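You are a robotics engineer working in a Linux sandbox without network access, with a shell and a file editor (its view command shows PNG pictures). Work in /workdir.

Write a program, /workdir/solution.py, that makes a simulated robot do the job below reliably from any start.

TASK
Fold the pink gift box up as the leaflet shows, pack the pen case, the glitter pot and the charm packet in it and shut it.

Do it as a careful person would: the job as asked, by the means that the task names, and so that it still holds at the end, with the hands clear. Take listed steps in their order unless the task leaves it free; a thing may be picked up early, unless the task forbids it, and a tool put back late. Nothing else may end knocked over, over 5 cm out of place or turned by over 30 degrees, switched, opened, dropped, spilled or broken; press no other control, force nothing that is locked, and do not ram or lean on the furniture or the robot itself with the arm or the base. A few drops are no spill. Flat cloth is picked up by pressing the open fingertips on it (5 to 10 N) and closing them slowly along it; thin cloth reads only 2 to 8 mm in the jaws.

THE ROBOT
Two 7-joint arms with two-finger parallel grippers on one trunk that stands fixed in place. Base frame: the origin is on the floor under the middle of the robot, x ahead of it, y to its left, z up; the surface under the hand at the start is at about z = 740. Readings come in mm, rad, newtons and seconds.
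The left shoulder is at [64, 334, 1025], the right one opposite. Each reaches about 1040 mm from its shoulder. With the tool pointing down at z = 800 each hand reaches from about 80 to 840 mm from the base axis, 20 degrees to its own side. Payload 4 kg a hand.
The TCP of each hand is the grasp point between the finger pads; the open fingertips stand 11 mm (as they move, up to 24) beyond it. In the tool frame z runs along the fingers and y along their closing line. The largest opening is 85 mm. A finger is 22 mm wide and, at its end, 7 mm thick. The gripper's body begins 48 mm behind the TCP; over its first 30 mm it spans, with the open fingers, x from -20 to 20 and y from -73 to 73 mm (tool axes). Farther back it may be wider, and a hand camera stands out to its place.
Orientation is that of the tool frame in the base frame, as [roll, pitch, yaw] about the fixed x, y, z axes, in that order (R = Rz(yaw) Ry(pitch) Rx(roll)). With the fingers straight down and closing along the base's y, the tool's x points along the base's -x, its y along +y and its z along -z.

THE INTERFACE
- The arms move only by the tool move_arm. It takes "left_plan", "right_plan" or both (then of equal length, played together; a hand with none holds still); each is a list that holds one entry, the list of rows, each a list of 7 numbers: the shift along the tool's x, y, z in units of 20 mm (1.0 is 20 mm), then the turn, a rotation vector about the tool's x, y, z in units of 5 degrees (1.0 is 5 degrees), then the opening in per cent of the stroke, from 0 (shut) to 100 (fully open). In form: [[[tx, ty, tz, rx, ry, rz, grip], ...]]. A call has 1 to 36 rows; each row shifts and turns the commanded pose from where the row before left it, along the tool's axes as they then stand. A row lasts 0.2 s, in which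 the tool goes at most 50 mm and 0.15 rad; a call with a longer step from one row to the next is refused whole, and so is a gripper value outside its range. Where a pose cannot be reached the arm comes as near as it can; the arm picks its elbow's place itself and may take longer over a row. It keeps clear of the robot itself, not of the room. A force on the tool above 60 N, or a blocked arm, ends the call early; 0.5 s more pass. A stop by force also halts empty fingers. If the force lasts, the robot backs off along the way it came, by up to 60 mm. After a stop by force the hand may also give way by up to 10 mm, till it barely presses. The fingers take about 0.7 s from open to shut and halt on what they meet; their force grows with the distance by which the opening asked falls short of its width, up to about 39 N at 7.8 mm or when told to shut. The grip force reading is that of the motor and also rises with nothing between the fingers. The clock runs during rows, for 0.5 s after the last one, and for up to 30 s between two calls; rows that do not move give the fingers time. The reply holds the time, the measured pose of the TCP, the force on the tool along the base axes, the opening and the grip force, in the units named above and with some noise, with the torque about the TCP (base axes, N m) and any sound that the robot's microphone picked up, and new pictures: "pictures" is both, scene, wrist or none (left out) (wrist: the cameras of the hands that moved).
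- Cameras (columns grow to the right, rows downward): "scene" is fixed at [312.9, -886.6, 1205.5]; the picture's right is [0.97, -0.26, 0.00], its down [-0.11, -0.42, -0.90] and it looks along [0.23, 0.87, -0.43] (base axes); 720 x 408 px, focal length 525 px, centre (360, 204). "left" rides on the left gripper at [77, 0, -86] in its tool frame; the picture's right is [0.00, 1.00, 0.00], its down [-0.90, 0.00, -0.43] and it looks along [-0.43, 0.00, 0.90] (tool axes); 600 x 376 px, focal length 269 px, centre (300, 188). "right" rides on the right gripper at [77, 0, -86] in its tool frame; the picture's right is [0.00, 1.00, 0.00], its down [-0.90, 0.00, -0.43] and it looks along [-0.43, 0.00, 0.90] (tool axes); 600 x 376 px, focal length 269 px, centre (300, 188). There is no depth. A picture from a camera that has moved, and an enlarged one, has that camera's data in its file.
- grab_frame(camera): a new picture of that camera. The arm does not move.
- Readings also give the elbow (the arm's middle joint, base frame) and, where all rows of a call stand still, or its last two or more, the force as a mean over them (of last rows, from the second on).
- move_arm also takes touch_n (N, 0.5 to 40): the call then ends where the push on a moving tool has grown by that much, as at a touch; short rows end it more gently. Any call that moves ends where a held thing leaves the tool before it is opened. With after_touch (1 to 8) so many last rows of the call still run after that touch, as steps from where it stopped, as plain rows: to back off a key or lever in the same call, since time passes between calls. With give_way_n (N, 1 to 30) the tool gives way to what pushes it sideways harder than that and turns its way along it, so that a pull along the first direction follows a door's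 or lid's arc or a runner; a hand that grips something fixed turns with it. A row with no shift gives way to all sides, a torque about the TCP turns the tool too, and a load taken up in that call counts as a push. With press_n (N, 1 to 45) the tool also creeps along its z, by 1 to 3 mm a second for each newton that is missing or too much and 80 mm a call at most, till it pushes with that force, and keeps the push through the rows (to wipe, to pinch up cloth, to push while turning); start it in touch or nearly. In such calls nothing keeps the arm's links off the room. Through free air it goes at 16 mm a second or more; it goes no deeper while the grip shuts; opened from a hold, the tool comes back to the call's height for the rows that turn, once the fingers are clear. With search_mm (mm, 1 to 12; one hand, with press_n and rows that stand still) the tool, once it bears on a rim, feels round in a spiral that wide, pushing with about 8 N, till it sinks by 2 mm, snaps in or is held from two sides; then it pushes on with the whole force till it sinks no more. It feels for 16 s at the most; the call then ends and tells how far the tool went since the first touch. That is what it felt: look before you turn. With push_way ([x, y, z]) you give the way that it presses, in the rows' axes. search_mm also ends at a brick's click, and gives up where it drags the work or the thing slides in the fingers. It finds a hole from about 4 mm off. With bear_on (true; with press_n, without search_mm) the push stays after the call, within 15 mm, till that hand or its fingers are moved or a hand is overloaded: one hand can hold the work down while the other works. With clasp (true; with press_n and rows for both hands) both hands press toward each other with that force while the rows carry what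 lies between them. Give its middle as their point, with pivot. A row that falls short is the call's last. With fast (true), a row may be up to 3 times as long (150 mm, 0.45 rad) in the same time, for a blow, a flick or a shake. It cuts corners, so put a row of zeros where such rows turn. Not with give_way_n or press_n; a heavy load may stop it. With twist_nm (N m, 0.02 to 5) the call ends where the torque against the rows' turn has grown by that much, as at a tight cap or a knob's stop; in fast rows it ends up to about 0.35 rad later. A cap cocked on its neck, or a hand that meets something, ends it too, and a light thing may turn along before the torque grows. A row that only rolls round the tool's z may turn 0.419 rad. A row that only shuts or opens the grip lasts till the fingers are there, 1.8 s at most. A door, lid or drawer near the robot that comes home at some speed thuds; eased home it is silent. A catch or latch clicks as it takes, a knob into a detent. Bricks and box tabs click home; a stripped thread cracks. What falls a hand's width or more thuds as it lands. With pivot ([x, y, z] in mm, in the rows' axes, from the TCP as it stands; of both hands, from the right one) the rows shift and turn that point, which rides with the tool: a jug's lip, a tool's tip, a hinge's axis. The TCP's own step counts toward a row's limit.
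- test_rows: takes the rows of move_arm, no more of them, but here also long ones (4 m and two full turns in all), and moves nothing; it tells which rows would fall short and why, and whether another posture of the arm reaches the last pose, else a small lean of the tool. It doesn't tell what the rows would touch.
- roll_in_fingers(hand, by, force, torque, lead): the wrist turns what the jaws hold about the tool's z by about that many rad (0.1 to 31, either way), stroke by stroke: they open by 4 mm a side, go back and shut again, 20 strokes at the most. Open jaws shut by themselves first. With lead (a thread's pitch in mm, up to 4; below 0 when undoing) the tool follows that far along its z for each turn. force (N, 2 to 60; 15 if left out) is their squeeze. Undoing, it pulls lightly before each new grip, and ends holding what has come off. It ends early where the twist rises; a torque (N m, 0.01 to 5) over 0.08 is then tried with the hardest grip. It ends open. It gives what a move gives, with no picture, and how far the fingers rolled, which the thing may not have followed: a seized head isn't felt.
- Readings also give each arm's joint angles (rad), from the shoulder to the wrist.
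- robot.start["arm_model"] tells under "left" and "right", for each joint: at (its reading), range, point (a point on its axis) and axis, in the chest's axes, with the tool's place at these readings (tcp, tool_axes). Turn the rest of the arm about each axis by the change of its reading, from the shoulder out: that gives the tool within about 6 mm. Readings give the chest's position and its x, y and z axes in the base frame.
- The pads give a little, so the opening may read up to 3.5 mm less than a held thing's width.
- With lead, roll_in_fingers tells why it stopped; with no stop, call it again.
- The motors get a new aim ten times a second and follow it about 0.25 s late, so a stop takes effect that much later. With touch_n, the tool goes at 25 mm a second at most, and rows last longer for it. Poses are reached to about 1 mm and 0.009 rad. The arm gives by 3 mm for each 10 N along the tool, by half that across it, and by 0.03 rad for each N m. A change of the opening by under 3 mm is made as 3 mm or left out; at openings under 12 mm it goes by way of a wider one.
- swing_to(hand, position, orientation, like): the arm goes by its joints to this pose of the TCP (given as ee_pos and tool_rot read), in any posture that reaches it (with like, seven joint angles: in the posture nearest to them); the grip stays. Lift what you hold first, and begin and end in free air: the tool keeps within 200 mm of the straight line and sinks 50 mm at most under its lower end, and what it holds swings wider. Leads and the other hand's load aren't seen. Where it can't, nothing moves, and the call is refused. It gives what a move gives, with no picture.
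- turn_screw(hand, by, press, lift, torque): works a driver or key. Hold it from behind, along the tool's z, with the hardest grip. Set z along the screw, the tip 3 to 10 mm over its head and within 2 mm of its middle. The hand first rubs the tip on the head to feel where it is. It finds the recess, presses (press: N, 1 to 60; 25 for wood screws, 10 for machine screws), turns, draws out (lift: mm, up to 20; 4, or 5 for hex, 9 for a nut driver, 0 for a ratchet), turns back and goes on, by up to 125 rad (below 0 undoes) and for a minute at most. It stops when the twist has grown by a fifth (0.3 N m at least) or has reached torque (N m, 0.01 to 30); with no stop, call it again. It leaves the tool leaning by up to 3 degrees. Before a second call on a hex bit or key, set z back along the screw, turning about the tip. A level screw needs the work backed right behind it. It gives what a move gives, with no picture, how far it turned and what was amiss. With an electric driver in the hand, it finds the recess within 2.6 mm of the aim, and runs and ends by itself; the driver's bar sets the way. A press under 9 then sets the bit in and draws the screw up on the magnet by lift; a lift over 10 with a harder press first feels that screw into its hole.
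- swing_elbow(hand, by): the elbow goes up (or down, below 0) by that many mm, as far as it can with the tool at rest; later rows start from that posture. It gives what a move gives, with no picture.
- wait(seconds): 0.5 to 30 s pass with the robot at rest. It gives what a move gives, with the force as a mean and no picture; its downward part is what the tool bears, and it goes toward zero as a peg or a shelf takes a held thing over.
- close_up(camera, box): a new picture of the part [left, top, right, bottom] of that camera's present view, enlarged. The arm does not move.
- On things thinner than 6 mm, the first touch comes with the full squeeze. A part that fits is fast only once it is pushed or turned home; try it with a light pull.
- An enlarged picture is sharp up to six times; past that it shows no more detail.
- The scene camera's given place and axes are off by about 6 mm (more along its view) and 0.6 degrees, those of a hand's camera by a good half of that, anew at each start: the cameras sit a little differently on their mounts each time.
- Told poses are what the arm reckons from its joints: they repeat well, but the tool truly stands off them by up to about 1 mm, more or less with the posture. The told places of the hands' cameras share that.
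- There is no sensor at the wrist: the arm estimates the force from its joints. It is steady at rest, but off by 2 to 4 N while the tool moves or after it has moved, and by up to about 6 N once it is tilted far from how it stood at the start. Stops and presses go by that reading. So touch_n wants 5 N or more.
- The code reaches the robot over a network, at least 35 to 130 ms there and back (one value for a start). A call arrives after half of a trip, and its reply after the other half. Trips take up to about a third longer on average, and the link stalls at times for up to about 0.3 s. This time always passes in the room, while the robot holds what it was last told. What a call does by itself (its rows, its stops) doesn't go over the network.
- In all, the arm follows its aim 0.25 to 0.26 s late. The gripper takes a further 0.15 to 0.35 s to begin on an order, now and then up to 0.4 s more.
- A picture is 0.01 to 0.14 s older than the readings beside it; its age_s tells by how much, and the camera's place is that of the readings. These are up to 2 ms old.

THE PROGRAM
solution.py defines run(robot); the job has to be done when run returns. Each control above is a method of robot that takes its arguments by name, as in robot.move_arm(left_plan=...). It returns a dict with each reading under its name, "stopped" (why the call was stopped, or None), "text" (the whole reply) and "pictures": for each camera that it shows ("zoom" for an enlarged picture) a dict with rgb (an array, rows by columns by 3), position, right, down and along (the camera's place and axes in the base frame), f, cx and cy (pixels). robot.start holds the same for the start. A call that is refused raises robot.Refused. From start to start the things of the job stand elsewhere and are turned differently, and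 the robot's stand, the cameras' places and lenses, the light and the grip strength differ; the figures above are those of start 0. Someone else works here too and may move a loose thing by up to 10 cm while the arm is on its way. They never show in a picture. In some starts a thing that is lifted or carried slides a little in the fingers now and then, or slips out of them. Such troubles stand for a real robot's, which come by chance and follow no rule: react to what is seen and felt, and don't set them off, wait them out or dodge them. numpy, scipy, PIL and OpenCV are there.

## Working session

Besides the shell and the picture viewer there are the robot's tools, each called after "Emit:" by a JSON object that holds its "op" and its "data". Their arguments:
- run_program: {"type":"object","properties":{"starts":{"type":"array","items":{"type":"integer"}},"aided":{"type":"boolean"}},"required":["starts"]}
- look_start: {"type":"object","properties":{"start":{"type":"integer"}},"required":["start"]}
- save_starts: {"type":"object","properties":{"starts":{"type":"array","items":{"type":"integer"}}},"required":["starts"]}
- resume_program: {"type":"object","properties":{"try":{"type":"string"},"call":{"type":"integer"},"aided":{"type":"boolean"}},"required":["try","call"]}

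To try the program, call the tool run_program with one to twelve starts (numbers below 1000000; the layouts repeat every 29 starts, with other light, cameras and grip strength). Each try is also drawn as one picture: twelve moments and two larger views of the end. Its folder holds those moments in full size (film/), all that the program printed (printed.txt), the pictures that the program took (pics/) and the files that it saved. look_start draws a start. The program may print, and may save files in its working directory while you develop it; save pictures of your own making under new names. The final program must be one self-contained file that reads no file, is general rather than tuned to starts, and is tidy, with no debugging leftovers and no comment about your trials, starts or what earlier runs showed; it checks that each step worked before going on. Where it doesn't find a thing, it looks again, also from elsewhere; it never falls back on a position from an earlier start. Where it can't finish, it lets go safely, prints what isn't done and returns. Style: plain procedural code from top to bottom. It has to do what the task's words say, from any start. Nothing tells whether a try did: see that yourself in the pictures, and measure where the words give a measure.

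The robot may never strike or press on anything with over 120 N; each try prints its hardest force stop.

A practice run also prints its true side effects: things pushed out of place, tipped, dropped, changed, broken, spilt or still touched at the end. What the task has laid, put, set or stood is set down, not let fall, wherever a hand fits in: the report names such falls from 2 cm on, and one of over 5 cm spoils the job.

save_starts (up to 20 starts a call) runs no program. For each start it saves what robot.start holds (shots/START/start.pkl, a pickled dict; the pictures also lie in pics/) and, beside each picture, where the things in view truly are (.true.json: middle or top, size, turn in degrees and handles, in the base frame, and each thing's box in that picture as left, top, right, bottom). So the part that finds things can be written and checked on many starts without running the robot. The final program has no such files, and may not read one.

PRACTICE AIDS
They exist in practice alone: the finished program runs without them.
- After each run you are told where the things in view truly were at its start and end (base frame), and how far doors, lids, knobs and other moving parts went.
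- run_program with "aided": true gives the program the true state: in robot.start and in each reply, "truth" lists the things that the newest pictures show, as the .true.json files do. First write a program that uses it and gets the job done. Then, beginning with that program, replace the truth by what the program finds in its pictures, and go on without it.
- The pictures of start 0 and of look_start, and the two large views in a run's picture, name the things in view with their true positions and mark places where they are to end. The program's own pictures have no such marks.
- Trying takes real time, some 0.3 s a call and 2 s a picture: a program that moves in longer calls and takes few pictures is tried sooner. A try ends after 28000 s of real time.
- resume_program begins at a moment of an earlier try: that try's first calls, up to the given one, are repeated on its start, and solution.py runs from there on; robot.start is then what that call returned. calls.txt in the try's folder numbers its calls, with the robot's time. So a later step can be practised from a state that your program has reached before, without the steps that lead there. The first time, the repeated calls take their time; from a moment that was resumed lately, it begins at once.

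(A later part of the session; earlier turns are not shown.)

View /workdir/pics/a.png

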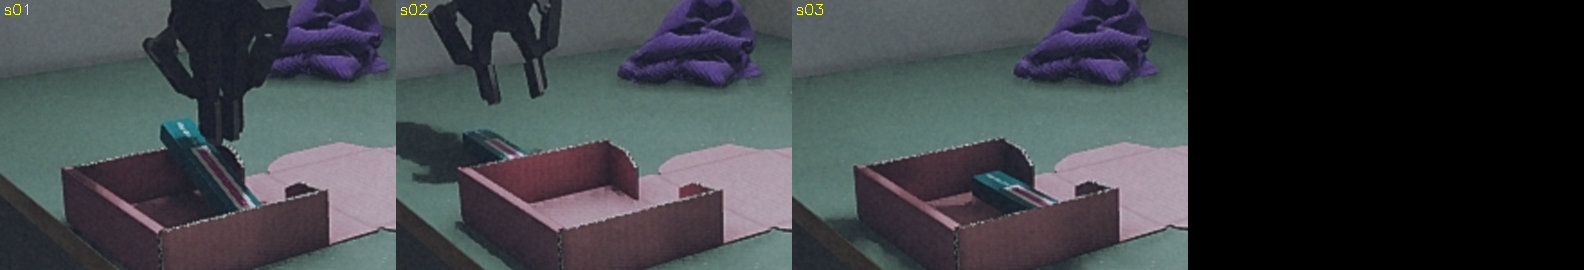

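```bash
cd /workdir; cmp final.py solution.py && echo same; python3 -m pyflakes solution.py 2>&1 | head; grep -nE "truth|pickle|open\(|imwrite|_snap" solution.py; cp -r src src_083; cp final.py final_083.py; sed -n 25,40p solution.py
```

```text
same
python3.13: No module named pyflakes
reading = {}                                    # the robot's latest reply
aim = {}                                        # each hand's commanded pose
mount = {hand: np.zeros(6) for hand in BOTH}    # how far each hand camera sits off its told place
warmth = {}                                     # each camera's colour cast, by its hand
box = {}                                        # the box's place and the angle of each crease
doubts = []                                     # the angles to try for creases worked on since the last look
felt = {}                                       # the force on each hand at the last look
worktop = {}                                    # the x of the table's front edge
home = {}                                       # where the box is to lie for the work in hand
items = {}                                      # the place of each thing to be packed


class Trouble(Exception):
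    """A step did not work."""
```

Emit:
{"op": "run_program", "data": {"starts": [27,28,276,277,278,279,280,281,282,283,284,285]}}

```text
start 27: the program ran to its end; ended at 1169 s after 488 calls; force stops 0; side effects: none; picture: runs/083_start27/film.png
truly, at the start (base frame, mm): pink gift box middle [431.0, -145.0, 741.0], turned -74.0 degrees; pen case middle [498.0, 182.0, 749.0], turned -65.0 degrees; pink gift box inside top [432.0, -145.0, 743.0], turned -74.0 degrees; glitter pot middle [393.0, -379.0, 750.0], turned -84.0 degrees; charm packet middle [486.0, -408.0, 749.0], turned -55.0 degrees; pink gift box left side middle [400.0, -34.0, 741.0], turned to 0.0 degrees (shut 90.0, open 0.0); pink gift box left front ear middle [301.0, -61.0, 741.0], turned to -0.0 degrees (shut 90.0, open 0.0); pink gift box left back ear middle [496.0, -7.0, 741.0], turned to 0.0 degrees (shut 90.0, open 0.0); pink gift box front wall middle [333.0, -172.0, 741.0], turned to -0.0 degrees (shut 90.0, open 0.0); pink gift box back wall middle [528.0, -118.0, 741.0], turned to -0.0 degrees (shut 90.0, open 0.0); pink gift box wall top middle [307.0, -180.0, 741.0], turned to -0.0 degrees (shut 90.0, open 0.0); pink gift box inner wall middle [281.0, -187.0, 741.0], turned to 0.0 degrees (shut 90.0, open 0.0); pink gift box right front ear middle [363.0, -284.0, 741.0], turned to -0.0 degrees (shut 90.0, open 0.0); pink gift box left lid wing middle [594.0, 9.0, 741.0], turned to 0.0 degrees (shut 90.0, open 0.0); pink gift box right side middle [461.0, -257.0, 741.0], turned to 0.0 degrees (shut 90.0, open 0.0); pink gift box lid middle [620.0, -93.0, 741.0], turned to 0.0 degrees (shut 90.0, open 0.0)
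truly, at the end (base frame, mm): pink gift box right lid wing middle [411.0, -195.0, 769.0], turned to 94.3 degrees (shut 90.0, open 0.0); pink gift box left lid wing middle [410.0, -24.0, 769.0], turned to 94.5 degrees (shut 90.0, open 0.0); pink gift box right side middle [406.0, -200.0, 766.0], turned to 91.2 degrees (shut 90.0, open 0.0); pink gift box left side middle [405.0, -18.0, 766.0], turned to 91.1 degrees (shut 90.0, open 0.0); pink gift box lid middle [413.0, -109.0, 787.0], turned to 94.3 degrees (shut 90.0, open 0.0); pink gift box wall top middle [332.0, -110.0, 790.0], turned to 90.4 degrees (shut 90.0, open 0.0); pink gift box inner wall middle [336.0, -110.0, 766.0], turned to 88.7 degrees (shut 90.0, open 0.0); pink gift box back wall middle [483.0, -109.0, 766.0], turned to 87.6 degrees (shut 90.0, open 0.0); pink gift box front wall middle [329.0, -110.0, 766.0], turned to 89.4 degrees (shut 90.0, open 0.0)
truly, parts that move: pink gift box left side turns from 90 (shut) to 0 (open) degrees: 0 at the start, -0.2 to 160.5 on the way, 91.1 at the end; pink gift box left front ear turns from 90 (shut) to 0 (open) degrees: -0 at the start, -77.5 to 159 on the way, 89.6 at the end; pink gift box left back ear turns from 90 (shut) to 0 (open) degrees: 0 at the start, -77.5 to 158.5 on the way, 91 at the end; pink gift box front wall turns from 90 (shut) to 0 (open) degrees: -0 at the start, -0 to 90.9 on the way, 89.4 at the end; pink gift box back wall turns from 90 (shut) to 0 (open) degrees: -0 at the start, -0.2 to 91 on the way, 87.6 at the end; pink gift box wall top turns from 90 (shut) to 0 (open) degrees: -0 at the start, -0 to 98 on the way, 90.4 at the end; pink gift box inner wall turns from 90 (shut) to 0 (open) degrees: 0 at the start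, -0.1 to 108.5 on the way, 88.7 at the end; pink gift box right front ear turns from 90 (shut) to 0 (open) degrees: -0 at the start, -78.9 to 159.7 on the way, 89.6 at the end
pack the charm packet: not right yet

start 28: the program ran to its end; ended at 506 s after 208 calls; force stops 1, the hardest at 60 N; side effects: none; picture: runs/083_start28/film.png
truly, at the start (base frame, mm): pink gift box middle [441.0, -55.0, 741.0], turned -78.0 degrees; pen case middle [526.0, 282.0, 749.0], turned -88.0 degrees; pink gift box inside top [442.0, -55.0, 743.0], turned -78.0 degrees; glitter pot middle [380.0, -278.0, 750.0], turned -102.0 degrees; charm packet middle [518.0, -308.0, 749.0], turned -83.0 degrees; pink gift box left side middle [416.0, 58.0, 741.0], turned to 0.0 degrees (shut 90.0, open 0.0); pink gift box left back ear middle [514.0, 79.0, 741.0], turned to 0.0 degrees (shut 90.0, open 0.0); pink gift box back wall middle [539.0, -34.0, 741.0], turned to -0.0 degrees (shut 90.0, open 0.0); pink gift box left front ear middle [316.0, 36.0, 741.0], turned to -0.0 degrees (shut 90.0, open 0.0); pink gift box right side middle [465.0, -168.0, 741.0], turned to 0.0 degrees (shut 90.0, open 0.0); pink gift box right back ear middle [563.0, -147.0, 741.0], turned to 0.0 degrees (shut 90.0, open 0.0); pink gift box left lid wing middle [613.0, 90.0, 741.0], turned to 0.0 degrees (shut 90.0, open 0.0); pink gift box front wall middle [342.0, -76.0, 741.0], turned to -0.0 degrees (shut 90.0, open 0.0); pink gift box lid middle [633.0, -14.0, 741.0], turned to 0.0 degrees (shut 90.0, open 0.0); pink gift box wall top middle [315.0, -82.0, 741.0], turned to -0.0 degrees (shut 90.0, open 0.0); pink gift box right front ear middle [365.0, -190.0,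 741.0], turned to -0.0 degrees (shut 90.0, open 0.0)
truly, at the end (base frame, mm): pink gift box middle [558.0, 48.0, 742.0], turned -141.0 degrees; pen case middle [526.0, 282.0, 749.0], turned -88.0 degrees; pink gift box inside top [559.0, 47.0, 743.0], turned -141.0 degrees; glitter pot middle [380.0, -278.0, 750.0], turned -102.0 degrees; charm packet middle [518.0, -308.0, 749.0], turned -83.0 degrees; pink gift box wall top middle [511.0, 105.0, 789.0], turned to 92.7 degrees (shut 90.0, open 0.0); pink gift box left side middle [628.0, 106.0, 766.0], turned to 91.2 degrees (shut 90.0, open 0.0); pink gift box left front ear middle [559.0, 144.0, 765.0], turned to 89.6 degrees (shut 90.0, open 0.0); pink gift box inner wall middle [514.0, 102.0, 766.0], turned to 86.5 degrees (shut 90.0, open 0.0); pink gift box front wall middle [509.0, 107.0, 766.0], turned to 89.4 degrees (shut 90.0, open 0.0); pink gift box left back ear middle [653.0, 33.0, 765.0], turned to 93.2 degrees (shut 90.0, open 0.0); pink gift box right lid wing middle [603.0, -173.0, 742.0], turned to 0.0 degrees (shut 90.0, open 0.0); pink gift box right side middle [488.0, -10.0, 766.0], turned to 91.5 degrees (shut 90.0, open 0.0); pink gift box right back ear middle [554.0, -48.0, 765.0], turned to 93.9 degrees (shut 90.0, open 0.0); pink gift box back wall middle [622.0, -30.0, 742.0], turned to -0.3 degrees (shut 90.0, open 0.0); pink gift box lid middle [683.0, -104.0, 741.0], turned to 0.3 degrees (shut 90.0, open 0.0)
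truly, parts that move: pink gift box left side turns from 90 (shut) to 0 (open) degrees: 0 at the start, -0.1 to 160.8 on the way, 91.2 at the end; pink gift box left back ear turns from 90 (shut) to 0 (open) degrees: 0 at the start, -78.5 to 159.1 on the way, 93.2 at the end; pink gift box back wall turns from 90 (shut) to 0 (open) degrees: -0 at the start, -1.9 to 3.5 on the way, -0.3 at the end; pink gift box left front ear turns from 90 (shut) to 0 (open) degrees: -0 at the start, -78.5 to 158.9 on the way, 89.6 at the end; pink gift box right side turns from 90 (shut) to 0 (open) degrees: 0 at the start, -0.1 to 160.8 on the way, 91.5 at the end; pink gift box right back ear turns from 90 (shut) to 0 (open) degrees: 0 at the start, -78.6 to 159.6 on the way, 93.9 at the end; pink gift box left lid wing turns from 90 (shut) to 0 (open) degrees: 0 at the start, 0 to 0 on the way, 0 at the end; pink gift box front wall turns from 90 (shut) to 0 (open) degrees: -0 at the start, -0 to 90.7 on the way, 89.4 at the end
fold the front wall: a move ended early: stopped in row 3 (right hand): the force on the tool passed its limit at 60 N (the readings are from after the stop); the commanded pose is now the measured one
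Stopped: the box is not to be made out. Not done: fold the box, pack the pen case, pack the glitter pot, pack the charm packet, shut the box.

start 276: the program ran to its end; ended at 1047 s after 438 calls; force stops 0; side effects: none; picture: runs/083_start276/film.png
truly, at the start (base frame, mm): pink gift box middle [469.0, -69.0, 741.0], turned -107.0 degrees; pen case middle [534.0, 244.0, 749.0], turned 103.0 degrees; pink gift box inside top [470.0, -69.0, 743.0], turned -107.0 degrees; glitter pot middle [418.0, -341.0, 750.0], turned -112.0 degrees; charm packet middle [501.0, -368.0, 749.0], turned -88.0 degrees; pink gift box right back ear middle [530.0, -209.0, 741.0], turned to 0.0 degrees (shut 90.0, open 0.0); pink gift box left front ear middle [405.0, 72.0, 741.0], turned to -0.0 degrees (shut 90.0, open 0.0); pink gift box left side middle [503.0, 42.0, 741.0], turned to 0.0 degrees (shut 90.0, open 0.0); pink gift box right lid wing middle [628.0, -229.0, 741.0], turned to 0.0 degrees (shut 90.0, open 0.0); pink gift box right side middle [435.0, -179.0, 741.0], turned to 0.0 degrees (shut 90.0, open 0.0); pink gift box front wall middle [373.0, -39.0, 741.0], turned to -0.0 degrees (shut 90.0, open 0.0); pink gift box wall top middle [346.0, -31.0, 741.0], turned to -0.0 degrees (shut 90.0, open 0.0); pink gift box left back ear middle [599.0, 12.0, 741.0], turned to 0.0 degrees (shut 90.0, open 0.0); pink gift box inner wall middle [321.0, -23.0, 741.0], turned to 0.0 degrees (shut 90.0, open 0.0); pink gift box back wall middle [565.0, -99.0, 741.0], turned to -0.0 degrees (shut 90.0, open 0.0); pink gift box right front ear middle [337.0, -149.0, 741.0], turned to -0.0 degrees (shut 90.0, open 0.0)
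truly, at the end (base frame, mm): pink gift box right lid wing middle [410.0, -154.0, 769.0], turned to 93.5 degrees (shut 90.0, open 0.0); pink gift box left lid wing middle [412.0, 18.0, 769.0], turned to 94.1 degrees (shut 90.0, open 0.0); pink gift box right side middle [405.0, -159.0, 766.0], turned to 91.4 degrees (shut 90.0, open 0.0); pink gift box left side middle [408.0, 23.0, 766.0], turned to 90.8 degrees (shut 90.0, open 0.0); pink gift box lid middle [413.0, -68.0, 787.0], turned to 94.1 degrees (shut 90.0, open 0.0); pink gift box wall top middle [333.0, -67.0, 789.0], turned to 91.9 degrees (shut 90.0, open 0.0); pink gift box lid flap middle [341.0, -67.0, 766.0], turned to 85.6 degrees (shut 90.0, open 0.0); pink gift box inner wall middle [337.0, -67.0, 766.0], turned to 87.3 degrees (shut 90.0, open 0.0); pink gift box front wall middle [330.0, -67.0, 766.0], turned to 89.4 degrees (shut 90.0, open 0.0); pink gift box back wall middle [484.0, -69.0, 766.0], turned to 87.6 degrees (shut 90.0, open 0.0)
truly, parts that move: pink gift box right back ear turns from 90 (shut) to 0 (open) degrees: 0 at the start, -78.1 to 158.8 on the way, 91 at the end; pink gift box left front ear turns from 90 (shut) to 0 (open) degrees: -0 at the start, -78.2 to 158.6 on the way, 89.6 at the end; pink gift box left side turns from 90 (shut) to 0 (open) degrees: 0 at the start, -0.1 to 160.7 on the way, 90.8 at the end; pink gift box right lid wing turns from 90 (shut) to 0 (open) degrees: 0 at the start, 0 to 156.9 on the way, 93.5 at the end; pink gift box right side turns from 90 (shut) to 0 (open) degrees: 0 at the start, -0.1 to 160.7 on the way, 91.4 at the end; pink gift box front wall turns from 90 (shut) to 0 (open) degrees: -0 at the start, -0 to 91 on the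 way, 89.4 at the end; pink gift box wall top turns from 90 (shut) to 0 (open) degrees: -0 at the start, -0 to 97.7 on the way, 91.9 at the end; pink gift box left back ear turns from 90 (shut) to 0 (open) degrees: 0 at the start, -78.1 to 156.4 on the way, 90.6 at the end

start 277: the program ran to its end; ended at 1067 s after 438 calls; force stops 0; side effects: none; picture: runs/083_start277/film.png
truly, at the start (base frame, mm): pink gift box middle [414.0, -31.0, 741.0], turned -104.0 degrees; pen case middle [430.0, 254.0, 749.0], turned -167.0 degrees; pink gift box inside top [416.0, -32.0, 743.0], turned -104.0 degrees; glitter pot middle [370.0, -299.0, 750.0], turned -100.0 degrees; charm packet middle [497.0, -300.0, 749.0], turned -101.0 degrees; pink gift box left side middle [443.0, 81.0, 741.0], turned to 0.0 degrees (shut 90.0, open 0.0); pink gift box left front ear middle [344.0, 106.0, 741.0], turned to -0.0 degrees (shut 90.0, open 0.0); pink gift box left back ear middle [540.0, 56.0, 741.0], turned to 0.0 degrees (shut 90.0, open 0.0); pink gift box right back ear middle [483.0, -168.0, 741.0], turned to 0.0 degrees (shut 90.0, open 0.0); pink gift box right side middle [386.0, -143.0, 741.0], turned to 0.0 degrees (shut 90.0, open 0.0); pink gift box right lid wing middle [581.0, -183.0, 741.0], turned to 0.0 degrees (shut 90.0, open 0.0); pink gift box front wall middle [317.0, -6.0, 741.0], turned to -0.0 degrees (shut 90.0, open 0.0); pink gift box wall top middle [290.0, 0.0, 741.0], turned to -0.0 degrees (shut 90.0, open 0.0); pink gift box back wall middle [512.0, -56.0, 741.0], turned to -0.0 degrees (shut 90.0, open 0.0); pink gift box inner wall middle [264.0, 7.0, 741.0], turned to -0.0 degrees (shut 90.0, open 0.0);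 pink gift box left lid wing middle [634.0, 21.0, 741.0], turned to 0.0 degrees (shut 90.0, open 0.0)
truly, at the end (base frame, mm): pink gift box right lid wing middle [394.0, -116.0, 768.0], turned to 95.2 degrees (shut 90.0, open 0.0); pink gift box left lid wing middle [394.0, 55.0, 768.0], turned to 94.2 degrees (shut 90.0, open 0.0); pink gift box right side middle [389.0, -122.0, 766.0], turned to 91.2 degrees (shut 90.0, open 0.0); pink gift box left side middle [389.0, 60.0, 766.0], turned to 91.2 degrees (shut 90.0, open 0.0); pink gift box lid middle [396.0, -31.0, 786.0], turned to 94.9 degrees (shut 90.0, open 0.0); pink gift box wall top middle [315.0, -31.0, 789.0], turned to 91.7 degrees (shut 90.0, open 0.0); pink gift box inner wall middle [319.0, -31.0, 766.0], turned to 87.5 degrees (shut 90.0, open 0.0); pink gift box lid flap middle [324.0, -31.0, 764.0], turned to 84.8 degrees (shut 90.0, open 0.0); pink gift box back wall middle [466.0, -31.0, 766.0], turned to 87.6 degrees (shut 90.0, open 0.0); pink gift box front wall middle [312.0, -31.0, 766.0], turned to 89.4 degrees (shut 90.0, open 0.0)
truly, parts that move: pink gift box left side turns from 90 (shut) to 0 (open) degrees: 0 at the start, -0.1 to 160.8 on the way, 91.2 at the end; pink gift box left front ear turns from 90 (shut) to 0 (open) degrees: -0 at the start, -78.5 to 160.4 on the way, 89.6 at the end; pink gift box left back ear turns from 90 (shut) to 0 (open) degrees: 0 at the start, -78.5 to 160.3 on the way, 90.7 at the end; pink gift box right back ear turns from 90 (shut) to 0 (open) degrees: 0 at the start, -78.8 to 158.1 on the way, 90.5 at the end; pink gift box right side turns from 90 (shut) to 0 (open) degrees: 0 at the start, -0.1 to 161 on the way, 91.2 at the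 end; pink gift box right lid wing turns from 90 (shut) to 0 (open) degrees: 0 at the start, 0 to 159.9 on the way, 95.2 at the end; pink gift box front wall turns from 90 (shut) to 0 (open) degrees: -0 at the start, -0 to 91.2 on the way, 89.4 at the end; pink gift box wall top turns from 90 (shut) to 0 (open) degrees: -0 at the start, -0 to 98 on the way, 91.7 at the end

start 278: the program ran to its end; ended at 1063 s after 441 calls; force stops 0; side effects: none; picture: runs/083_start278/film.png
truly, at the start (base frame, mm): pink gift box middle [397.0, -79.0, 741.0], turned -109.0 degrees; pen case middle [447.0, 262.0, 749.0], turned 100.0 degrees; pink gift box inside top [398.0, -79.0, 743.0], turned -109.0 degrees; glitter pot middle [347.0, -279.0, 750.0], turned -77.0 degrees; charm packet middle [458.0, -289.0, 749.0], turned -95.0 degrees; pink gift box right back ear middle [455.0, -220.0, 741.0], turned to 0.0 degrees (shut 90.0, open 0.0); pink gift box right lid wing middle [552.0, -243.0, 741.0], turned to 0.0 degrees (shut 90.0, open 0.0); pink gift box right side middle [360.0, -188.0, 741.0], turned to 0.0 degrees (shut 90.0, open 0.0); pink gift box back wall middle [492.0, -111.0, 741.0], turned to -0.0 degrees (shut 90.0, open 0.0); pink gift box left side middle [434.0, 31.0, 741.0], turned to 0.0 degrees (shut 90.0, open 0.0); pink gift box lid middle [583.0, -142.0, 741.0], turned to 0.0 degrees (shut 90.0, open 0.0); pink gift box left back ear middle [529.0, -2.0, 741.0], turned to 0.0 degrees (shut 90.0, open 0.0); pink gift box left front ear middle [337.0, 64.0, 741.0], turned to -0.0 degrees (shut 90.0, open 0.0); pink gift box right front ear middle [263.0, -155.0, 741.0], turned to -0.0 degrees (shut 90.0, open 0.0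); pink gift box lid flap middle [669.0, -171.0, 741.0], turned to 0.0 degrees (shut 90.0, open 0.0); pink gift box front wall middle [301.0, -46.0, 741.0], turned to -0.0 degrees (shut 90.0, open 0.0)
truly, at the end (base frame, mm): pink gift box right lid wing middle [373.0, -147.0, 769.0], turned to 93.8 degrees (shut 90.0, open 0.0); pink gift box left lid wing middle [374.0, 25.0, 769.0], turned to 93.8 degrees (shut 90.0, open 0.0); pink gift box right side middle [368.0, -152.0, 766.0], turned to 91.5 degrees (shut 90.0, open 0.0); pink gift box left side middle [370.0, 30.0, 766.0], turned to 91.4 degrees (shut 90.0, open 0.0); pink gift box lid middle [376.0, -61.0, 787.0], turned to 94.4 degrees (shut 90.0, open 0.0); pink gift box wall top middle [295.0, -61.0, 789.0], turned to 92.1 degrees (shut 90.0, open 0.0); pink gift box lid flap middle [304.0, -61.0, 765.0], turned to 85.3 degrees (shut 90.0, open 0.0); pink gift box inner wall middle [299.0, -61.0, 766.0], turned to 87.1 degrees (shut 90.0, open 0.0); pink gift box back wall middle [447.0, -62.0, 766.0], turned to 87.6 degrees (shut 90.0, open 0.0); pink gift box front wall middle [292.0, -61.0, 766.0], turned to 89.4 degrees (shut 90.0, open 0.0)
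truly, parts that move: pink gift box right back ear turns from 90 (shut) to 0 (open) degrees: 0 at the start, -78.9 to 158.6 on the way, 91 at the end; pink gift box right lid wing turns from 90 (shut) to 0 (open) degrees: 0 at the start, 0 to 157.3 on the way, 93.8 at the end; pink gift box right side turns from 90 (shut) to 0 (open) degrees: 0 at the start, 0 to 161.1 on the way, 91.5 at the end; pink gift box back wall turns from 90 (shut) to 0 (open) degrees: -0 at the start, -0.6 to 90.9 on the way, 87.6 at the end; pink gift box left side turns from 90 (shut) to 0 (open) degrees: 0 at the start, 0 to 160.7 on the way, 91.4 at the end; pink gift box lid turns from 90 (shut) to 0 (open) degrees: 0 at the start, -0.2 to 94.4 on the way, 94.4 at the end; pink gift box left back ear turns from 90 (shut) to 0 (open) degrees: 0 at the start, -78.2 to 157.8 on the way, 91 at the end; pink gift box left front ear turns from 90 (shut) to 0 (open) degrees: -0 at the start, -78.2 to 159.7 on the way, 89.6 at the end

start 279: the program ran to its end; ended at 1106 s after 458 calls; force stops 0; side effects: none; picture: runs/083_start279/film.png
truly, at the start (base frame, mm): pink gift box middle [526.0, -134.0, 741.0], turned -114.0 degrees; pen case middle [568.0, 195.0, 749.0], turned 144.0 degrees; pink gift box inside top [528.0, -135.0, 743.0], turned -114.0 degrees; glitter pot middle [443.0, -398.0, 750.0], turned -84.0 degrees; charm packet middle [530.0, -402.0, 749.0], turned -67.0 degrees; pink gift box right back ear middle [571.0, -281.0, 741.0], turned to 0.0 degrees (shut 90.0, open 0.0); pink gift box left front ear middle [480.0, 13.0, 741.0], turned to -0.0 degrees (shut 90.0, open 0.0); pink gift box left side middle [573.0, -29.0, 741.0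], turned to 0.0 degrees (shut 90.0, open 0.0); pink gift box right side middle [479.0, -240.0, 741.0], turned to 0.0 degrees (shut 90.0, open 0.0); pink gift box right lid wing middle [666.0, -312.0, 741.0], turned to 0.0 degrees (shut 90.0, open 0.0); pink gift box left back ear middle [665.0, -70.0, 741.0], turned to 0.0 degrees (shut 90.0, open 0.0); pink gift box front wall middle [434.0, -93.0, 741.0], turned to -0.0 degrees (shut 90.0, open 0.0); pink gift box wall top middle [409.0, -82.0, 741.0], turned to -0.0 degrees (shut 90.0, open 0.0); pink gift box right front ear middle [386.0, -198.0, 741.0], turned to -0.0 degrees (shut 90.0, open 0.0); pink gift box inner wall middle [385.0, -71.0, 741.0], turned to 0.0 degrees (shut 90.0, open 0.0); pink gift box back wall middle [618.0, -175.0, 741.0], turned to -0.0 degrees (shut 90.0, open 0.0)
truly, at the end (base frame, mm): pink gift box left lid wing middle [410.0, -24.0, 769.0], turned to 94.7 degrees (shut 90.0, open 0.0); pink gift box right lid wing middle [410.0, -195.0, 769.0], turned to 94.0 degrees (shut 90.0, open 0.0); pink gift box left side middle [405.0, -18.0, 766.0], turned to 90.6 degrees (shut 90.0, open 0.0); pink gift box right side middle [406.0, -200.0, 766.0], turned to 91.4 degrees (shut 90.0, open 0.0); pink gift box lid middle [412.0, -109.0, 787.0], turned to 94.1 degrees (shut 90.0, open 0.0); pink gift box wall top middle [332.0, -109.0, 789.0], turned to 91.3 degrees (shut 90.0, open 0.0); pink gift box lid flap middle [340.0, -109.0, 766.0], turned to 85.5 degrees (shut 90.0, open 0.0); pink gift box inner wall middle [336.0, -109.0, 766.0], turned to 87.9 degrees (shut 90.0, open 0.0); pink gift box back wall middle [483.0, -109.0, 766.0], turned to 87.6 degrees (shut 90.0, open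 0.0); pink gift box front wall middle [329.0, -109.0, 766.0], turned to 89.4 degrees (shut 90.0, open 0.0)
truly, parts that move: pink gift box right back ear turns from 90 (shut) to 0 (open) degrees: 0 at the start, -78.2 to 158.8 on the way, 91.2 at the end; pink gift box left front ear turns from 90 (shut) to 0 (open) degrees: -0 at the start, -77.6 to 157.8 on the way, 89.6 at the end; pink gift box left side turns from 90 (shut) to 0 (open) degrees: 0 at the start, -0.1 to 160.5 on the way, 90.6 at the end; pink gift box right side turns from 90 (shut) to 0 (open) degrees: 0 at the start, -0.1 to 160.7 on the way, 91.4 at the end; pink gift box right lid wing turns from 90 (shut) to 0 (open) degrees: 0 at the start, 0 to 157.6 on the way, 94 at the end; pink gift box left back ear turns from 90 (shut) to 0 (open) degrees: 0 at the start, -77.6 to 157.8 on the way, 90.8 at the end; pink gift box front wall turns from 90 (shut) to 0 (open) degrees: -0 at the start, -0 to 90.9 on the way, 89.4 at the end; pink gift box wall top turns from 90 (shut) to 0 (open) degrees: -0 at the start, -0 to 97.8 on the way, 91.3 at the end

start 280: the program ran to its end; ended at 1131 s after 455 calls; force stops 0; side effects: none; picture: runs/083_start280/film.png
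truly, at the start (base frame, mm): pink gift box middle [469.0, -145.0, 741.0], turned -114.0 degrees; pen case middle [521.0, 177.0, 749.0], turned 137.0 degrees; pink gift box inside top [470.0, -145.0, 743.0], turned -114.0 degrees; glitter pot middle [407.0, -415.0, 750.0], turned -55.0 degrees; charm packet middle [494.0, -379.0, 749.0], turned -89.0 degrees; pink gift box left front ear middle [421.0, 2.0, 741.0], turned to -0.0 degrees (shut 90.0, open 0.0); pink gift box inner wall middle [327.0, -82.0, 741.0], turned to 0.0 degrees (shut 90.0, open 0.0); pink gift box wall top middle [351.0, -93.0, 741.0], turned to -0.0 degrees (shut 90.0, open 0.0); pink gift box front wall middle [377.0, -104.0, 741.0], turned to -0.0 degrees (shut 90.0, open 0.0); pink gift box left side middle [515.0, -39.0, 741.0], turned to 0.0 degrees (shut 90.0, open 0.0); pink gift box right side middle [422.0, -251.0, 741.0], turned to 0.0 degrees (shut 90.0, open 0.0); pink gift box right back ear middle [514.0, -291.0, 741.0], turned to 0.0 degrees (shut 90.0, open 0.0); pink gift box right front ear middle [329.0, -209.0, 741.0], turned to -0.0 degrees (shut 90.0, open 0.0); pink gift box right lid wing middle [609.0, -321.0, 741.0], turned to 0.0 degrees (shut 90.0, open 0.0); pink gift box left back ear middle [607.0, -79.0, 741.0], turned to 0.0 degrees (shut 90.0, open 0.0); pink gift box back wall middle [561.0, -185.0, 741.0], turned to -0.0 degrees (shut 90.0, open 0.0)
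truly, at the end (base frame, mm): pink gift box left lid wing middle [410.0, -25.0, 769.0], turned to 94.9 degrees (shut 90.0, open 0.0); pink gift box right lid wing middle [410.0, -196.0, 769.0], turned to 93.7 degrees (shut 90.0, open 0.0); pink gift box left side middle [405.0, -19.0, 766.0], turned to 91.1 degrees (shut 90.0, open 0.0); pink gift box right side middle [406.0, -201.0, 766.0], turned to 91.3 degrees (shut 90.0, open 0.0); pink gift box lid middle [412.0, -110.0, 787.0], turned to 94.0 degrees (shut 90.0, open 0.0); pink gift box wall top middle [332.0, -110.0, 790.0], turned to 90.3 degrees (shut 90.0, open 0.0); pink gift box lid flap middle [340.0, -110.0, 766.0], turned to 85.7 degrees (shut 90.0, open 0.0); pink gift box inner wall middle [336.0, -110.0, 766.0], turned to 88.8 degrees (shut 90.0, open 0.0); pink gift box front wall middle [329.0, -110.0, 766.0], turned to 89.4 degrees (shut 90.0, open 0.0); pink gift box back wall middle [483.0, -110.0, 766.0], turned to 87.6 degrees (shut 90.0, open 0.0)
truly, parts that move: pink gift box left front ear turns from 90 (shut) to 0 (open) degrees: -0 at the start, -76.9 to 159.5 on the way, 89.6 at the end; pink gift box inner wall turns from 90 (shut) to 0 (open) degrees: 0 at the start, -0.2 to 110.3 on the way, 88.8 at the end; pink gift box wall top turns from 90 (shut) to 0 (open) degrees: -0 at the start, -0 to 98 on the way, 90.3 at the end; pink gift box front wall turns from 90 (shut) to 0 (open) degrees: -0 at the start, -0 to 91 on the way, 89.4 at the end; pink gift box left side turns from 90 (shut) to 0 (open) degrees: 0 at the start, -0.2 to 160.3 on the way, 91.1 at the end; pink gift box right side turns from 90 (shut) to 0 (open) degrees: 0 at the start, -0.1 to 160.9 on the way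, 91.3 at the end; pink gift box right back ear turns from 90 (shut) to 0 (open) degrees: 0 at the start, -78.7 to 159.6 on the way, 91.2 at the end; pink gift box right front ear turns from 90 (shut) to 0 (open) degrees: -0 at the start, -78.7 to 160.2 on the way, 89.6 at the end

start 281: the program ran to its end; ended at 1066 s after 454 calls; force stops 0; side effects: none; picture: runs/083_start281/film.png
truly, at the start (base frame, mm): pink gift box middle [508.0, -54.0, 741.0], turned -106.0 degrees; pen case middle [503.0, 293.0, 749.0], turned 81.0 degrees; pink gift box inside top [510.0, -55.0, 743.0], turned -106.0 degrees; glitter pot middle [439.0, -243.0, 750.0], turned -109.0 degrees; charm packet middle [563.0, -260.0, 749.0], turned -97.0 degrees; pink gift box left front ear middle [442.0, 85.0, 741.0], turned to -0.0 degrees (shut 90.0, open 0.0); pink gift box right side middle [475.0, -165.0, 741.0], turned to 0.0 degrees (shut 90.0, open 0.0); pink gift box left side middle [540.0, 57.0, 741.0], turned to 0.0 degrees (shut 90.0, open 0.0); pink gift box right back ear middle [572.0, -193.0, 741.0], turned to 0.0 degrees (shut 90.0, open 0.0); pink gift box right front ear middle [377.0, -137.0, 741.0], turned to -0.0 degrees (shut 90.0, open 0.0); pink gift box front wall middle [411.0, -26.0, 741.0], turned to -0.0 degrees (shut 90.0, open 0.0); pink gift box wall top middle [385.0, -18.0, 741.0], turned to -0.0 degrees (shut 90.0, open 0.0); pink gift box inner wall middle [359.0, -11.0, 741.0], turned to 0.0 degrees (shut 90.0, open 0.0); pink gift box left back ear middle [636.0, 28.0, 741.0], turned to 0.0 degrees (shut 90.0, open 0.0); pink gift box right lid wing middle [670.0, -211.0, 741.0], turned to 0.0 degrees (shut 90.0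, open 0.0); pink gift box back wall middle [605.0, -83.0, 741.0], turned to -0.0 degrees (shut 90.0, open 0.0)
truly, at the end (base frame, mm): pink gift box left lid wing middle [409.0, 59.0, 768.0], turned to 96.6 degrees (shut 90.0, open 0.0); pink gift box right lid wing middle [409.0, -112.0, 768.0], turned to 93.2 degrees (shut 90.0, open 0.0); pink gift box left side middle [404.0, 65.0, 766.0], turned to 91.4 degrees (shut 90.0, open 0.0); pink gift box right side middle [404.0, -117.0, 766.0], turned to 91.4 degrees (shut 90.0, open 0.0); pink gift box lid middle [411.0, -26.0, 787.0], turned to 94.6 degrees (shut 90.0, open 0.0); pink gift box wall top middle [331.0, -26.0, 789.0], turned to 92.0 degrees (shut 90.0, open 0.0); pink gift box inner wall middle [335.0, -26.0, 766.0], turned to 87.2 degrees (shut 90.0, open 0.0); pink gift box lid flap middle [339.0, -26.0, 764.0], turned to 85.1 degrees (shut 90.0, open 0.0); pink gift box front wall middle [327.0, -26.0, 766.0], turned to 89.4 degrees (shut 90.0, open 0.0); pink gift box back wall middle [482.0, -26.0, 766.0], turned to 87.6 degrees (shut 90.0, open 0.0)
truly, parts that move: pink gift box left front ear turns from 90 (shut) to 0 (open) degrees: -0 at the start, -78.3 to 159.4 on the way, 89.6 at the end; pink gift box right side turns from 90 (shut) to 0 (open) degrees: 0 at the start, -0.1 to 160.5 on the way, 91.4 at the end; pink gift box left side turns from 90 (shut) to 0 (open) degrees: 0 at the start, -0.1 to 160.7 on the way, 91.4 at the end; pink gift box right back ear turns from 90 (shut) to 0 (open) degrees: 0 at the start, -77.4 to 162.2 on the way, 91.4 at the end; pink gift box right front ear turns from 90 (shut) to 0 (open) degrees: -0 at the start, -77.5 to 160.2 on the way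, 89.6 at the end; pink gift box front wall turns from 90 (shut) to 0 (open) degrees: -0 at the start, -0 to 91.1 on the way, 89.4 at the end; pink gift box wall top turns from 90 (shut) to 0 (open) degrees: -0 at the start, -0 to 97.9 on the way, 92 at the end; pink gift box inner wall turns from 90 (shut) to 0 (open) degrees: 0 at the start, 0 to 100.5 on the way, 87.2 at the end

start 282: the program ran to its end; ended at 1057 s after 440 calls; force stops 0; side effects: none; picture: runs/083_start282/film.png
truly, at the start (base frame, mm): pink gift box middle [475.0, -72.0, 741.0], turned -125.0 degrees; pen case middle [394.0, 222.0, 749.0], turned 141.0 degrees; pink gift box inside top [476.0, -73.0, 743.0], turned -125.0 degrees; glitter pot middle [375.0, -343.0, 750.0], turned -102.0 degrees; charm packet middle [499.0, -364.0, 749.0], turned -83.0 degrees; pink gift box wall top middle [369.0, 1.0, 741.0], turned to -0.0 degrees (shut 90.0, open 0.0); pink gift box inner wall middle [347.0, 16.0, 741.0], turned to 0.0 degrees (shut 90.0, open 0.0); pink gift box front wall middle [392.0, -15.0, 741.0], turned to -0.0 degrees (shut 90.0, open 0.0); pink gift box left front ear middle [456.0, 81.0, 741.0], turned to -0.0 degrees (shut 90.0, open 0.0); pink gift box right front ear middle [325.0, -109.0, 741.0], turned to -0.0 degrees (shut 90.0, open 0.0); pink gift box left side middle [541.0, 22.0, 741.0], turned to 0.0 degrees (shut 90.0, open 0.0); pink gift box right lid wing middle [578.0, -273.0, 741.0], turned to 0.0 degrees (shut 90.0, open 0.0); pink gift box right side middle [409.0, -167.0, 741.0], turned to 0.0 degrees (shut 90.0, open 0.0); pink gift box right back ear middle [491.0, -224.0, 741.0], turned to 0.0 degrees (shut 90.0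, open 0.0); pink gift box back wall middle [557.0, -130.0, 741.0], turned to -0.0 degrees (shut 90.0, open 0.0); pink gift box left back ear middle [623.0, -35.0, 741.0], turned to 0.0 degrees (shut 90.0, open 0.0)
truly, at the end (base frame, mm): pink gift box right lid wing middle [410.0, -159.0, 769.0], turned to 93.5 degrees (shut 90.0, open 0.0); pink gift box left lid wing middle [411.0, 12.0, 769.0], turned to 93.9 degrees (shut 90.0, open 0.0); pink gift box right side middle [405.0, -165.0, 766.0], turned to 90.8 degrees (shut 90.0, open 0.0); pink gift box left side middle [406.0, 18.0, 766.0], turned to 91.1 degrees (shut 90.0, open 0.0); pink gift box lid middle [413.0, -73.0, 787.0], turned to 94.4 degrees (shut 90.0, open 0.0); pink gift box wall top middle [332.0, -73.0, 789.0], turned to 92.6 degrees (shut 90.0, open 0.0); pink gift box lid flap middle [340.0, -73.0, 765.0], turned to 85.3 degrees (shut 90.0, open 0.0); pink gift box inner wall middle [336.0, -73.0, 766.0], turned to 86.6 degrees (shut 90.0, open 0.0); pink gift box back wall middle [483.0, -74.0, 766.0], turned to 87.5 degrees (shut 90.0, open 0.0); pink gift box front wall middle [329.0, -73.0, 766.0], turned to 89.4 degrees (shut 90.0, open 0.0)
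truly, parts that move: pink gift box wall top turns from 90 (shut) to 0 (open) degrees: -0 at the start, -0 to 97.7 on the way, 92.6 at the end; pink gift box inner wall turns from 90 (shut) to 0 (open) degrees: 0 at the start, 0 to 100.1 on the way, 86.6 at the end; pink gift box front wall turns from 90 (shut) to 0 (open) degrees: -0 at the start, -0 to 91.2 on the way, 89.4 at the end; pink gift box left front ear turns from 90 (shut) to 0 (open) degrees: -0 at the start, -77.7 to 159.9 on the way, 89.6 at the end; pink gift box right front ear turns from 90 (shut) to 0 (open) degrees: -0 at the start, -78.1 to 159.4 on the way, 89.6 at the end; pink gift box left side turns from 90 (shut) to 0 (open) degrees: 0 at the start, -0.2 to 160.5 on the way, 91.1 at the end; pink gift box right lid wing turns from 90 (shut) to 0 (open) degrees: 0 at the start, 0 to 157.1 on the way, 93.5 at the end; pink gift box right side turns from 90 (shut) to 0 (open) degrees: 0 at the start, -0.2 to 160.7 on the way, 90.8 at the end

start 283: the program ran to its end; ended at 1087 s after 444 calls; force stops 0; side effects: none; picture: runs/083_start283/film.png
truly, at the start (base frame, mm): pink gift box middle [457.0, -62.0, 741.0], turned -74.0 degrees; pen case middle [486.0, 285.0, 749.0], turned 85.0 degrees; pink gift box inside top [459.0, -62.0, 743.0], turned -74.0 degrees; glitter pot middle [466.0, -262.0, 750.0], turned -76.0 degrees; charm packet middle [558.0, -234.0, 749.0], turned -64.0 degrees; pink gift box right side middle [488.0, -174.0, 741.0], turned to 0.0 degrees (shut 90.0, open 0.0); pink gift box right front ear middle [390.0, -201.0, 741.0], turned to -0.0 degrees (shut 90.0, open 0.0); pink gift box right back ear middle [585.0, -146.0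, 741.0], turned to 0.0 degrees (shut 90.0, open 0.0); pink gift box left side middle [426.0, 49.0, 741.0], turned to 0.0 degrees (shut 90.0, open 0.0); pink gift box left back ear middle [522.0, 76.0, 741.0], turned to 0.0 degrees (shut 90.0, open 0.0); pink gift box front wall middle [360.0, -89.0, 741.0], turned to -0.0 degrees (shut 90.0, open 0.0); pink gift box wall top middle [334.0, -97.0, 741.0], turned to -0.0 degrees (shut 90.0, open 0.0); pink gift box left front ear middle [327.0, 21.0, 741.0], turned to -0.0 degrees (shut 90.0, open 0.0); pink gift box inner wall middle [308.0, -104.0, 741.0], turned to -0.0 degrees (shut 90.0, open 0.0); pink gift box back wall middle [554.0, -35.0, 741.0], turned to -0.0 degrees (shut 90.0, open 0.0); pink gift box left lid wing middle [620.0, 93.0, 741.0], turned to 0.0 degrees (shut 90.0, open 0.0)
truly, at the end (base frame, mm): pink gift box right lid wing middle [410.0, -92.0, 770.0], turned to 92.9 degrees (shut 90.0, open 0.0); pink gift box left lid wing middle [412.0, 80.0, 770.0], turned to 94.3 degrees (shut 90.0, open 0.0); pink gift box right side middle [406.0, -96.0, 766.0], turned to 91.4 degrees (shut 90.0, open 0.0); pink gift box left side middle [408.0, 85.0, 766.0], turned to 91.4 degrees (shut 90.0, open 0.0); pink gift box lid middle [414.0, -5.0, 788.0], turned to 93.5 degrees (shut 90.0, open 0.0); pink gift box wall top middle [333.0, -5.0, 789.0], turned to 91.4 degrees (shut 90.0, open 0.0); pink gift box lid flap middle [342.0, -5.0, 767.0], turned to 86.2 degrees (shut 90.0, open 0.0); pink gift box inner wall middle [337.0, -5.0, 766.0], turned to 87.8 degrees (shut 90.0, open 0.0); pink gift box back wall middle [484.0, -6.0, 766.0], turned to 87.5 degrees (shut 90.0, open 0.0); pink gift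 box front wall middle [330.0, -5.0, 766.0], turned to 89.4 degrees (shut 90.0, open 0.0)
truly, parts that move: pink gift box right side turns from 90 (shut) to 0 (open) degrees: 0 at the start, 0 to 160.6 on the way, 91.4 at the end; pink gift box right front ear turns from 90 (shut) to 0 (open) degrees: -0 at the start, -78 to 159.7 on the way, 89.6 at the end; pink gift box right back ear turns from 90 (shut) to 0 (open) degrees: 0 at the start, -77.9 to 158.6 on the way, 91 at the end; pink gift box left side turns from 90 (shut) to 0 (open) degrees: 0 at the start, -0.1 to 160.5 on the way, 91.4 at the end; pink gift box left back ear turns from 90 (shut) to 0 (open) degrees: 0 at the start, -77.5 to 159.2 on the way, 91.1 at the end; pink gift box front wall turns from 90 (shut) to 0 (open) degrees: -0 at the start, -0 to 91.2 on the way, 89.4 at the end; pink gift box wall top turns from 90 (shut) to 0 (open) degrees: -0 at the start, -0 to 97.8 on the way, 91.4 at the end; pink gift box left front ear turns from 90 (shut) to 0 (open) degrees: -0 at the start, -77.5 to 160.6 on the way, 89.6 at the end

start 284: the program ran to its end; ended at 10 s after 8 calls; force stops 0; side effects: none; picture: runs/083_start284/film.png
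truly, at the start (base frame, mm): pink gift box middle [407.0, -58.0, 741.0], turned -82.0 degrees; pen case middle [443.0, 245.0, 749.0], turned 55.0 degrees; pink gift box inside top [409.0, -58.0, 743.0], turned -82.0 degrees; glitter pot middle [329.0, -331.0, 750.0], turned -86.0 degrees; charm packet middle [461.0, -360.0, 749.0], turned -76.0 degrees; pink gift box left back ear middle [490.0, 71.0, 741.0], turned to 0.0 degrees (shut 90.0, open 0.0); pink gift box left side middle [391.0, 57.0, 741.0], turned to 0.0 degrees (shut 90.0, open 0.0); pink gift box back wall middle [507.0, -44.0, 741.0], turned to -0.0 degrees (shut 90.0, open 0.0); pink gift box left lid wing middle [589.0, 75.0, 741.0], turned to 0.0 degrees (shut 90.0, open 0.0); pink gift box left front ear middle [289.0, 42.0, 741.0], turned to -0.0 degrees (shut 90.0, open 0.0); pink gift box lid middle [601.0, -30.0, 741.0], turned to 0.0 degrees (shut 90.0, open 0.0); folded purple t-shirt middle [730.0, -529.0, 771.0], turned -89.0 degrees; pink gift box front wall middle [307.0, -72.0, 741.0], turned to -0.0 degrees (shut 90.0, open 0.0); pink gift box right back ear middle [523.0, -158.0, 741.0], turned to 0.0 degrees (shut 90.0, open 0.0); folded purple t-shirt middle [740.0, -525.0, 750.0], turned -91.0 degrees; pink gift box wall top middle [280.0, -76.0, 741.0], turned to -0.0 degrees (shut 90.0, open 0.0)
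truly, at the end (base frame, mm): pink gift box middle [407.0, -58.0, 741.0], turned -82.0 degrees; pen case middle [443.0, 245.0, 749.0], turned 55.0 degrees; pink gift box inside top [409.0, -58.0, 743.0], turned -82.0 degrees; glitter pot middle [329.0, -331.0, 750.0], turned -86.0 degrees; charm packet middle [461.0, -360.0, 749.0], turned -76.0 degrees; pink gift box left back ear middle [490.0, 71.0, 741.0], turned to 0.0 degrees (shut 90.0, open 0.0); pink gift box left side middle [391.0, 57.0, 741.0], turned to 0.0 degrees (shut 90.0, open 0.0); pink gift box left lid wing middle [589.0, 75.0, 741.0], turned to 0.0 degrees (shut 90.0, open 0.0); folded purple t-shirt middle [730.0, -529.0, 771.0], turned -89.0 degrees; pink gift box back wall middle [507.0, -44.0, 741.0], turned to -0.0 degrees (shut 90.0, open 0.0); pink gift box left front ear middle [289.0, 42.0, 741.0], turned to -0.0 degrees (shut 90.0, open 0.0); folded purple t-shirt middle [740.0, -525.0, 750.0], turned -91.0 degrees; pink gift box lid middle [601.0, -30.0, 741.0], turned to 0.0 degrees (shut 90.0, open 0.0); pink gift box front wall middle [307.0, -72.0, 741.0], turned to -0.0 degrees (shut 90.0, open 0.0); pink gift box right back ear middle [523.0, -158.0, 741.0], turned to 0.0 degrees (shut 90.0, open 0.0); pink gift box wall top middle [280.0, -76.0, 741.0], turned to -0.0 degrees (shut 90.0, open 0.0)
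truly, parts that move: pink gift box left back ear turns from 90 (shut) to 0 (open) degrees: 0 at the start, 0 to 0 on the way, 0 at the end; pink gift box left side turns from 90 (shut) to 0 (open) degrees: 0 at the start, 0 to 0 on the way, 0 at the end; pink gift box back wall turns from 90 (shut) to 0 (open) degrees: -0 at the start, -0 to -0 on the way, -0 at the end; pink gift box left lid wing turns from 90 (shut) to 0 (open) degrees: 0 at the start, 0 to 0 on the way, 0 at the end; pink gift box left front ear turns from 90 (shut) to 0 (open) degrees: -0 at the start, -0 to -0 on the way, -0 at the end; pink gift box lid turns from 90 (shut) to 0 (open) degrees: 0 at the start, 0 to 0 on the way, 0 at the end; pink gift box front wall turns from 90 (shut) to 0 (open) degrees: -0 at the start, -0 to -0 on the way, -0 at the end; pink gift box right back ear turns from 90 (shut) to 0 (open) degrees: 0 at the start, 0 to 0 on the way, 0 at the end
Stopped: the left arm has no way there: it found no way there; nothing moved. Not done: fold the box, pack the pen case, pack the glitter pot, pack the charm packet, shut the box.

start 285: the program ran to its end; ended at 11 s after 9 calls; force stops 0; side effects: none; picture: runs/083_start285/film.png
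truly, at the start (base frame, mm): pink gift box middle [394.0, 9.0, 741.0], turned -68.0 degrees; pen case middle [389.0, 341.0, 749.0], turned 55.0 degrees; pink gift box inside top [395.0, 10.0, 743.0], turned -68.0 degrees; glitter pot middle [332.0, -256.0, 750.0], turned -87.0 degrees; charm packet middle [449.0, -253.0, 749.0], turned -96.0 degrees; folded purple t-shirt middle [730.0, -430.0, 771.0], turned -89.0 degrees; pink gift box left lid wing middle [539.0, 181.0, 741.0], turned to 0.0 degrees (shut 90.0, open 0.0); pink gift box left back ear middle [444.0, 154.0, 741.0], turned to 0.0 degrees (shut 90.0, open 0.0); folded purple t-shirt middle [740.0, -426.0, 750.0], turned -91.0 degrees; pink gift box right side middle [436.0, -98.0, 741.0], turned to 0.0 degrees (shut 90.0, open 0.0); pink gift box lid middle [576.0, 82.0, 741.0], turned to 0.0 degrees (shut 90.0, open 0.0); pink gift box left side middle [351.0, 117.0, 741.0], turned to 0.0 degrees (shut 90.0, open 0.0); pink gift box right back ear middle [529.0, -61.0, 741.0], turned to 0.0 degrees (shut 90.0, open 0.0); pink gift box back wall middle [487.0, 47.0, 741.0], turned to -0.0 degrees (shut 90.0, open 0.0); pink gift box right front ear middle [341.0, -136.0, 741.0], turned to -0.0 degrees (shut 90.0, open 0.0); pink gift box lid flap middle [660.0, 116.0, 741.0], turned to 0.0 degrees (shut 90.0, open 0.0)
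truly, at the end (base frame, mm): pink gift box middle [394.0, 9.0, 741.0], turned -68.0 degrees; pen case middle [389.0, 341.0, 749.0], turned 55.0 degrees; pink gift box inside top [395.0, 10.0, 743.0], turned -68.0 degrees; glitter pot middle [332.0, -256.0, 750.0], turned -87.0 degrees; charm packet middle [449.0, -253.0, 749.0], turned -96.0 degrees; folded purple t-shirt middle [730.0, -430.0, 771.0], turned -89.0 degrees; pink gift box left lid wing middle [539.0, 181.0, 741.0], turned to 0.0 degrees (shut 90.0, open 0.0); folded purple t-shirt middle [740.0, -426.0, 750.0], turned -91.0 degrees; pink gift box left back ear middle [444.0, 154.0, 741.0], turned to 0.0 degrees (shut 90.0, open 0.0); pink gift box left side middle [351.0, 117.0, 741.0], turned to 0.0 degrees (shut 90.0, open 0.0); pink gift box lid middle [576.0, 82.0, 741.0], turned to 0.0 degrees (shut 90.0, open 0.0); pink gift box back wall middle [487.0, 47.0, 741.0], turned to -0.0 degrees (shut 90.0, open 0.0); pink gift box lid flap middle [660.0, 116.0, 741.0], turned to 0.0 degrees (shut 90.0, open 0.0); pink gift box right side middle [436.0, -98.0, 741.0], turned to 0.0 degrees (shut 90.0, open 0.0); pink gift box right back ear middle [529.0, -61.0, 741.0], turned to 0.0 degrees (shut 90.0, open 0.0); pink gift box right front ear middle [341.0, -136.0, 741.0], turned to -0.0 degrees (shut 90.0, open 0.0)
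truly, parts that move: pink gift box left lid wing turns from 90 (shut) to 0 (open) degrees: 0 at the start, 0 to 0 on the way, 0 at the end; pink gift box left back ear turns from 90 (shut) to 0 (open) degrees: 0 at the start, 0 to 0 on the way, 0 at the end; pink gift box right side turns from 90 (shut) to 0 (open) degrees: 0 at the start, 0 to 0 on the way, 0 at the end; pink gift box lid turns from 90 (shut) to 0 (open) degrees: 0 at the start, 0 to 0 on the way, 0 at the end; pink gift box left side turns from 90 (shut) to 0 (open) degrees: 0 at the start, 0 to 0 on the way, 0 at the end; pink gift box right back ear turns from 90 (shut) to 0 (open) degrees: 0 at the start, 0 to 0 on the way, 0 at the end; pink gift box back wall turns from 90 (shut) to 0 (open) degrees: -0 at the start, -0 to -0 on the way, -0 at the end; pink gift box right front ear turns from 90 (shut) to 0 (open) degrees: -0 at the start, -0 to -0 on the way, -0 at the end
Stopped: the left arm has no way there: it found no way there; nothing moved. Not done: fold the box, pack the pen case, pack the glitter pot, pack the charm packet, shut the box.
```

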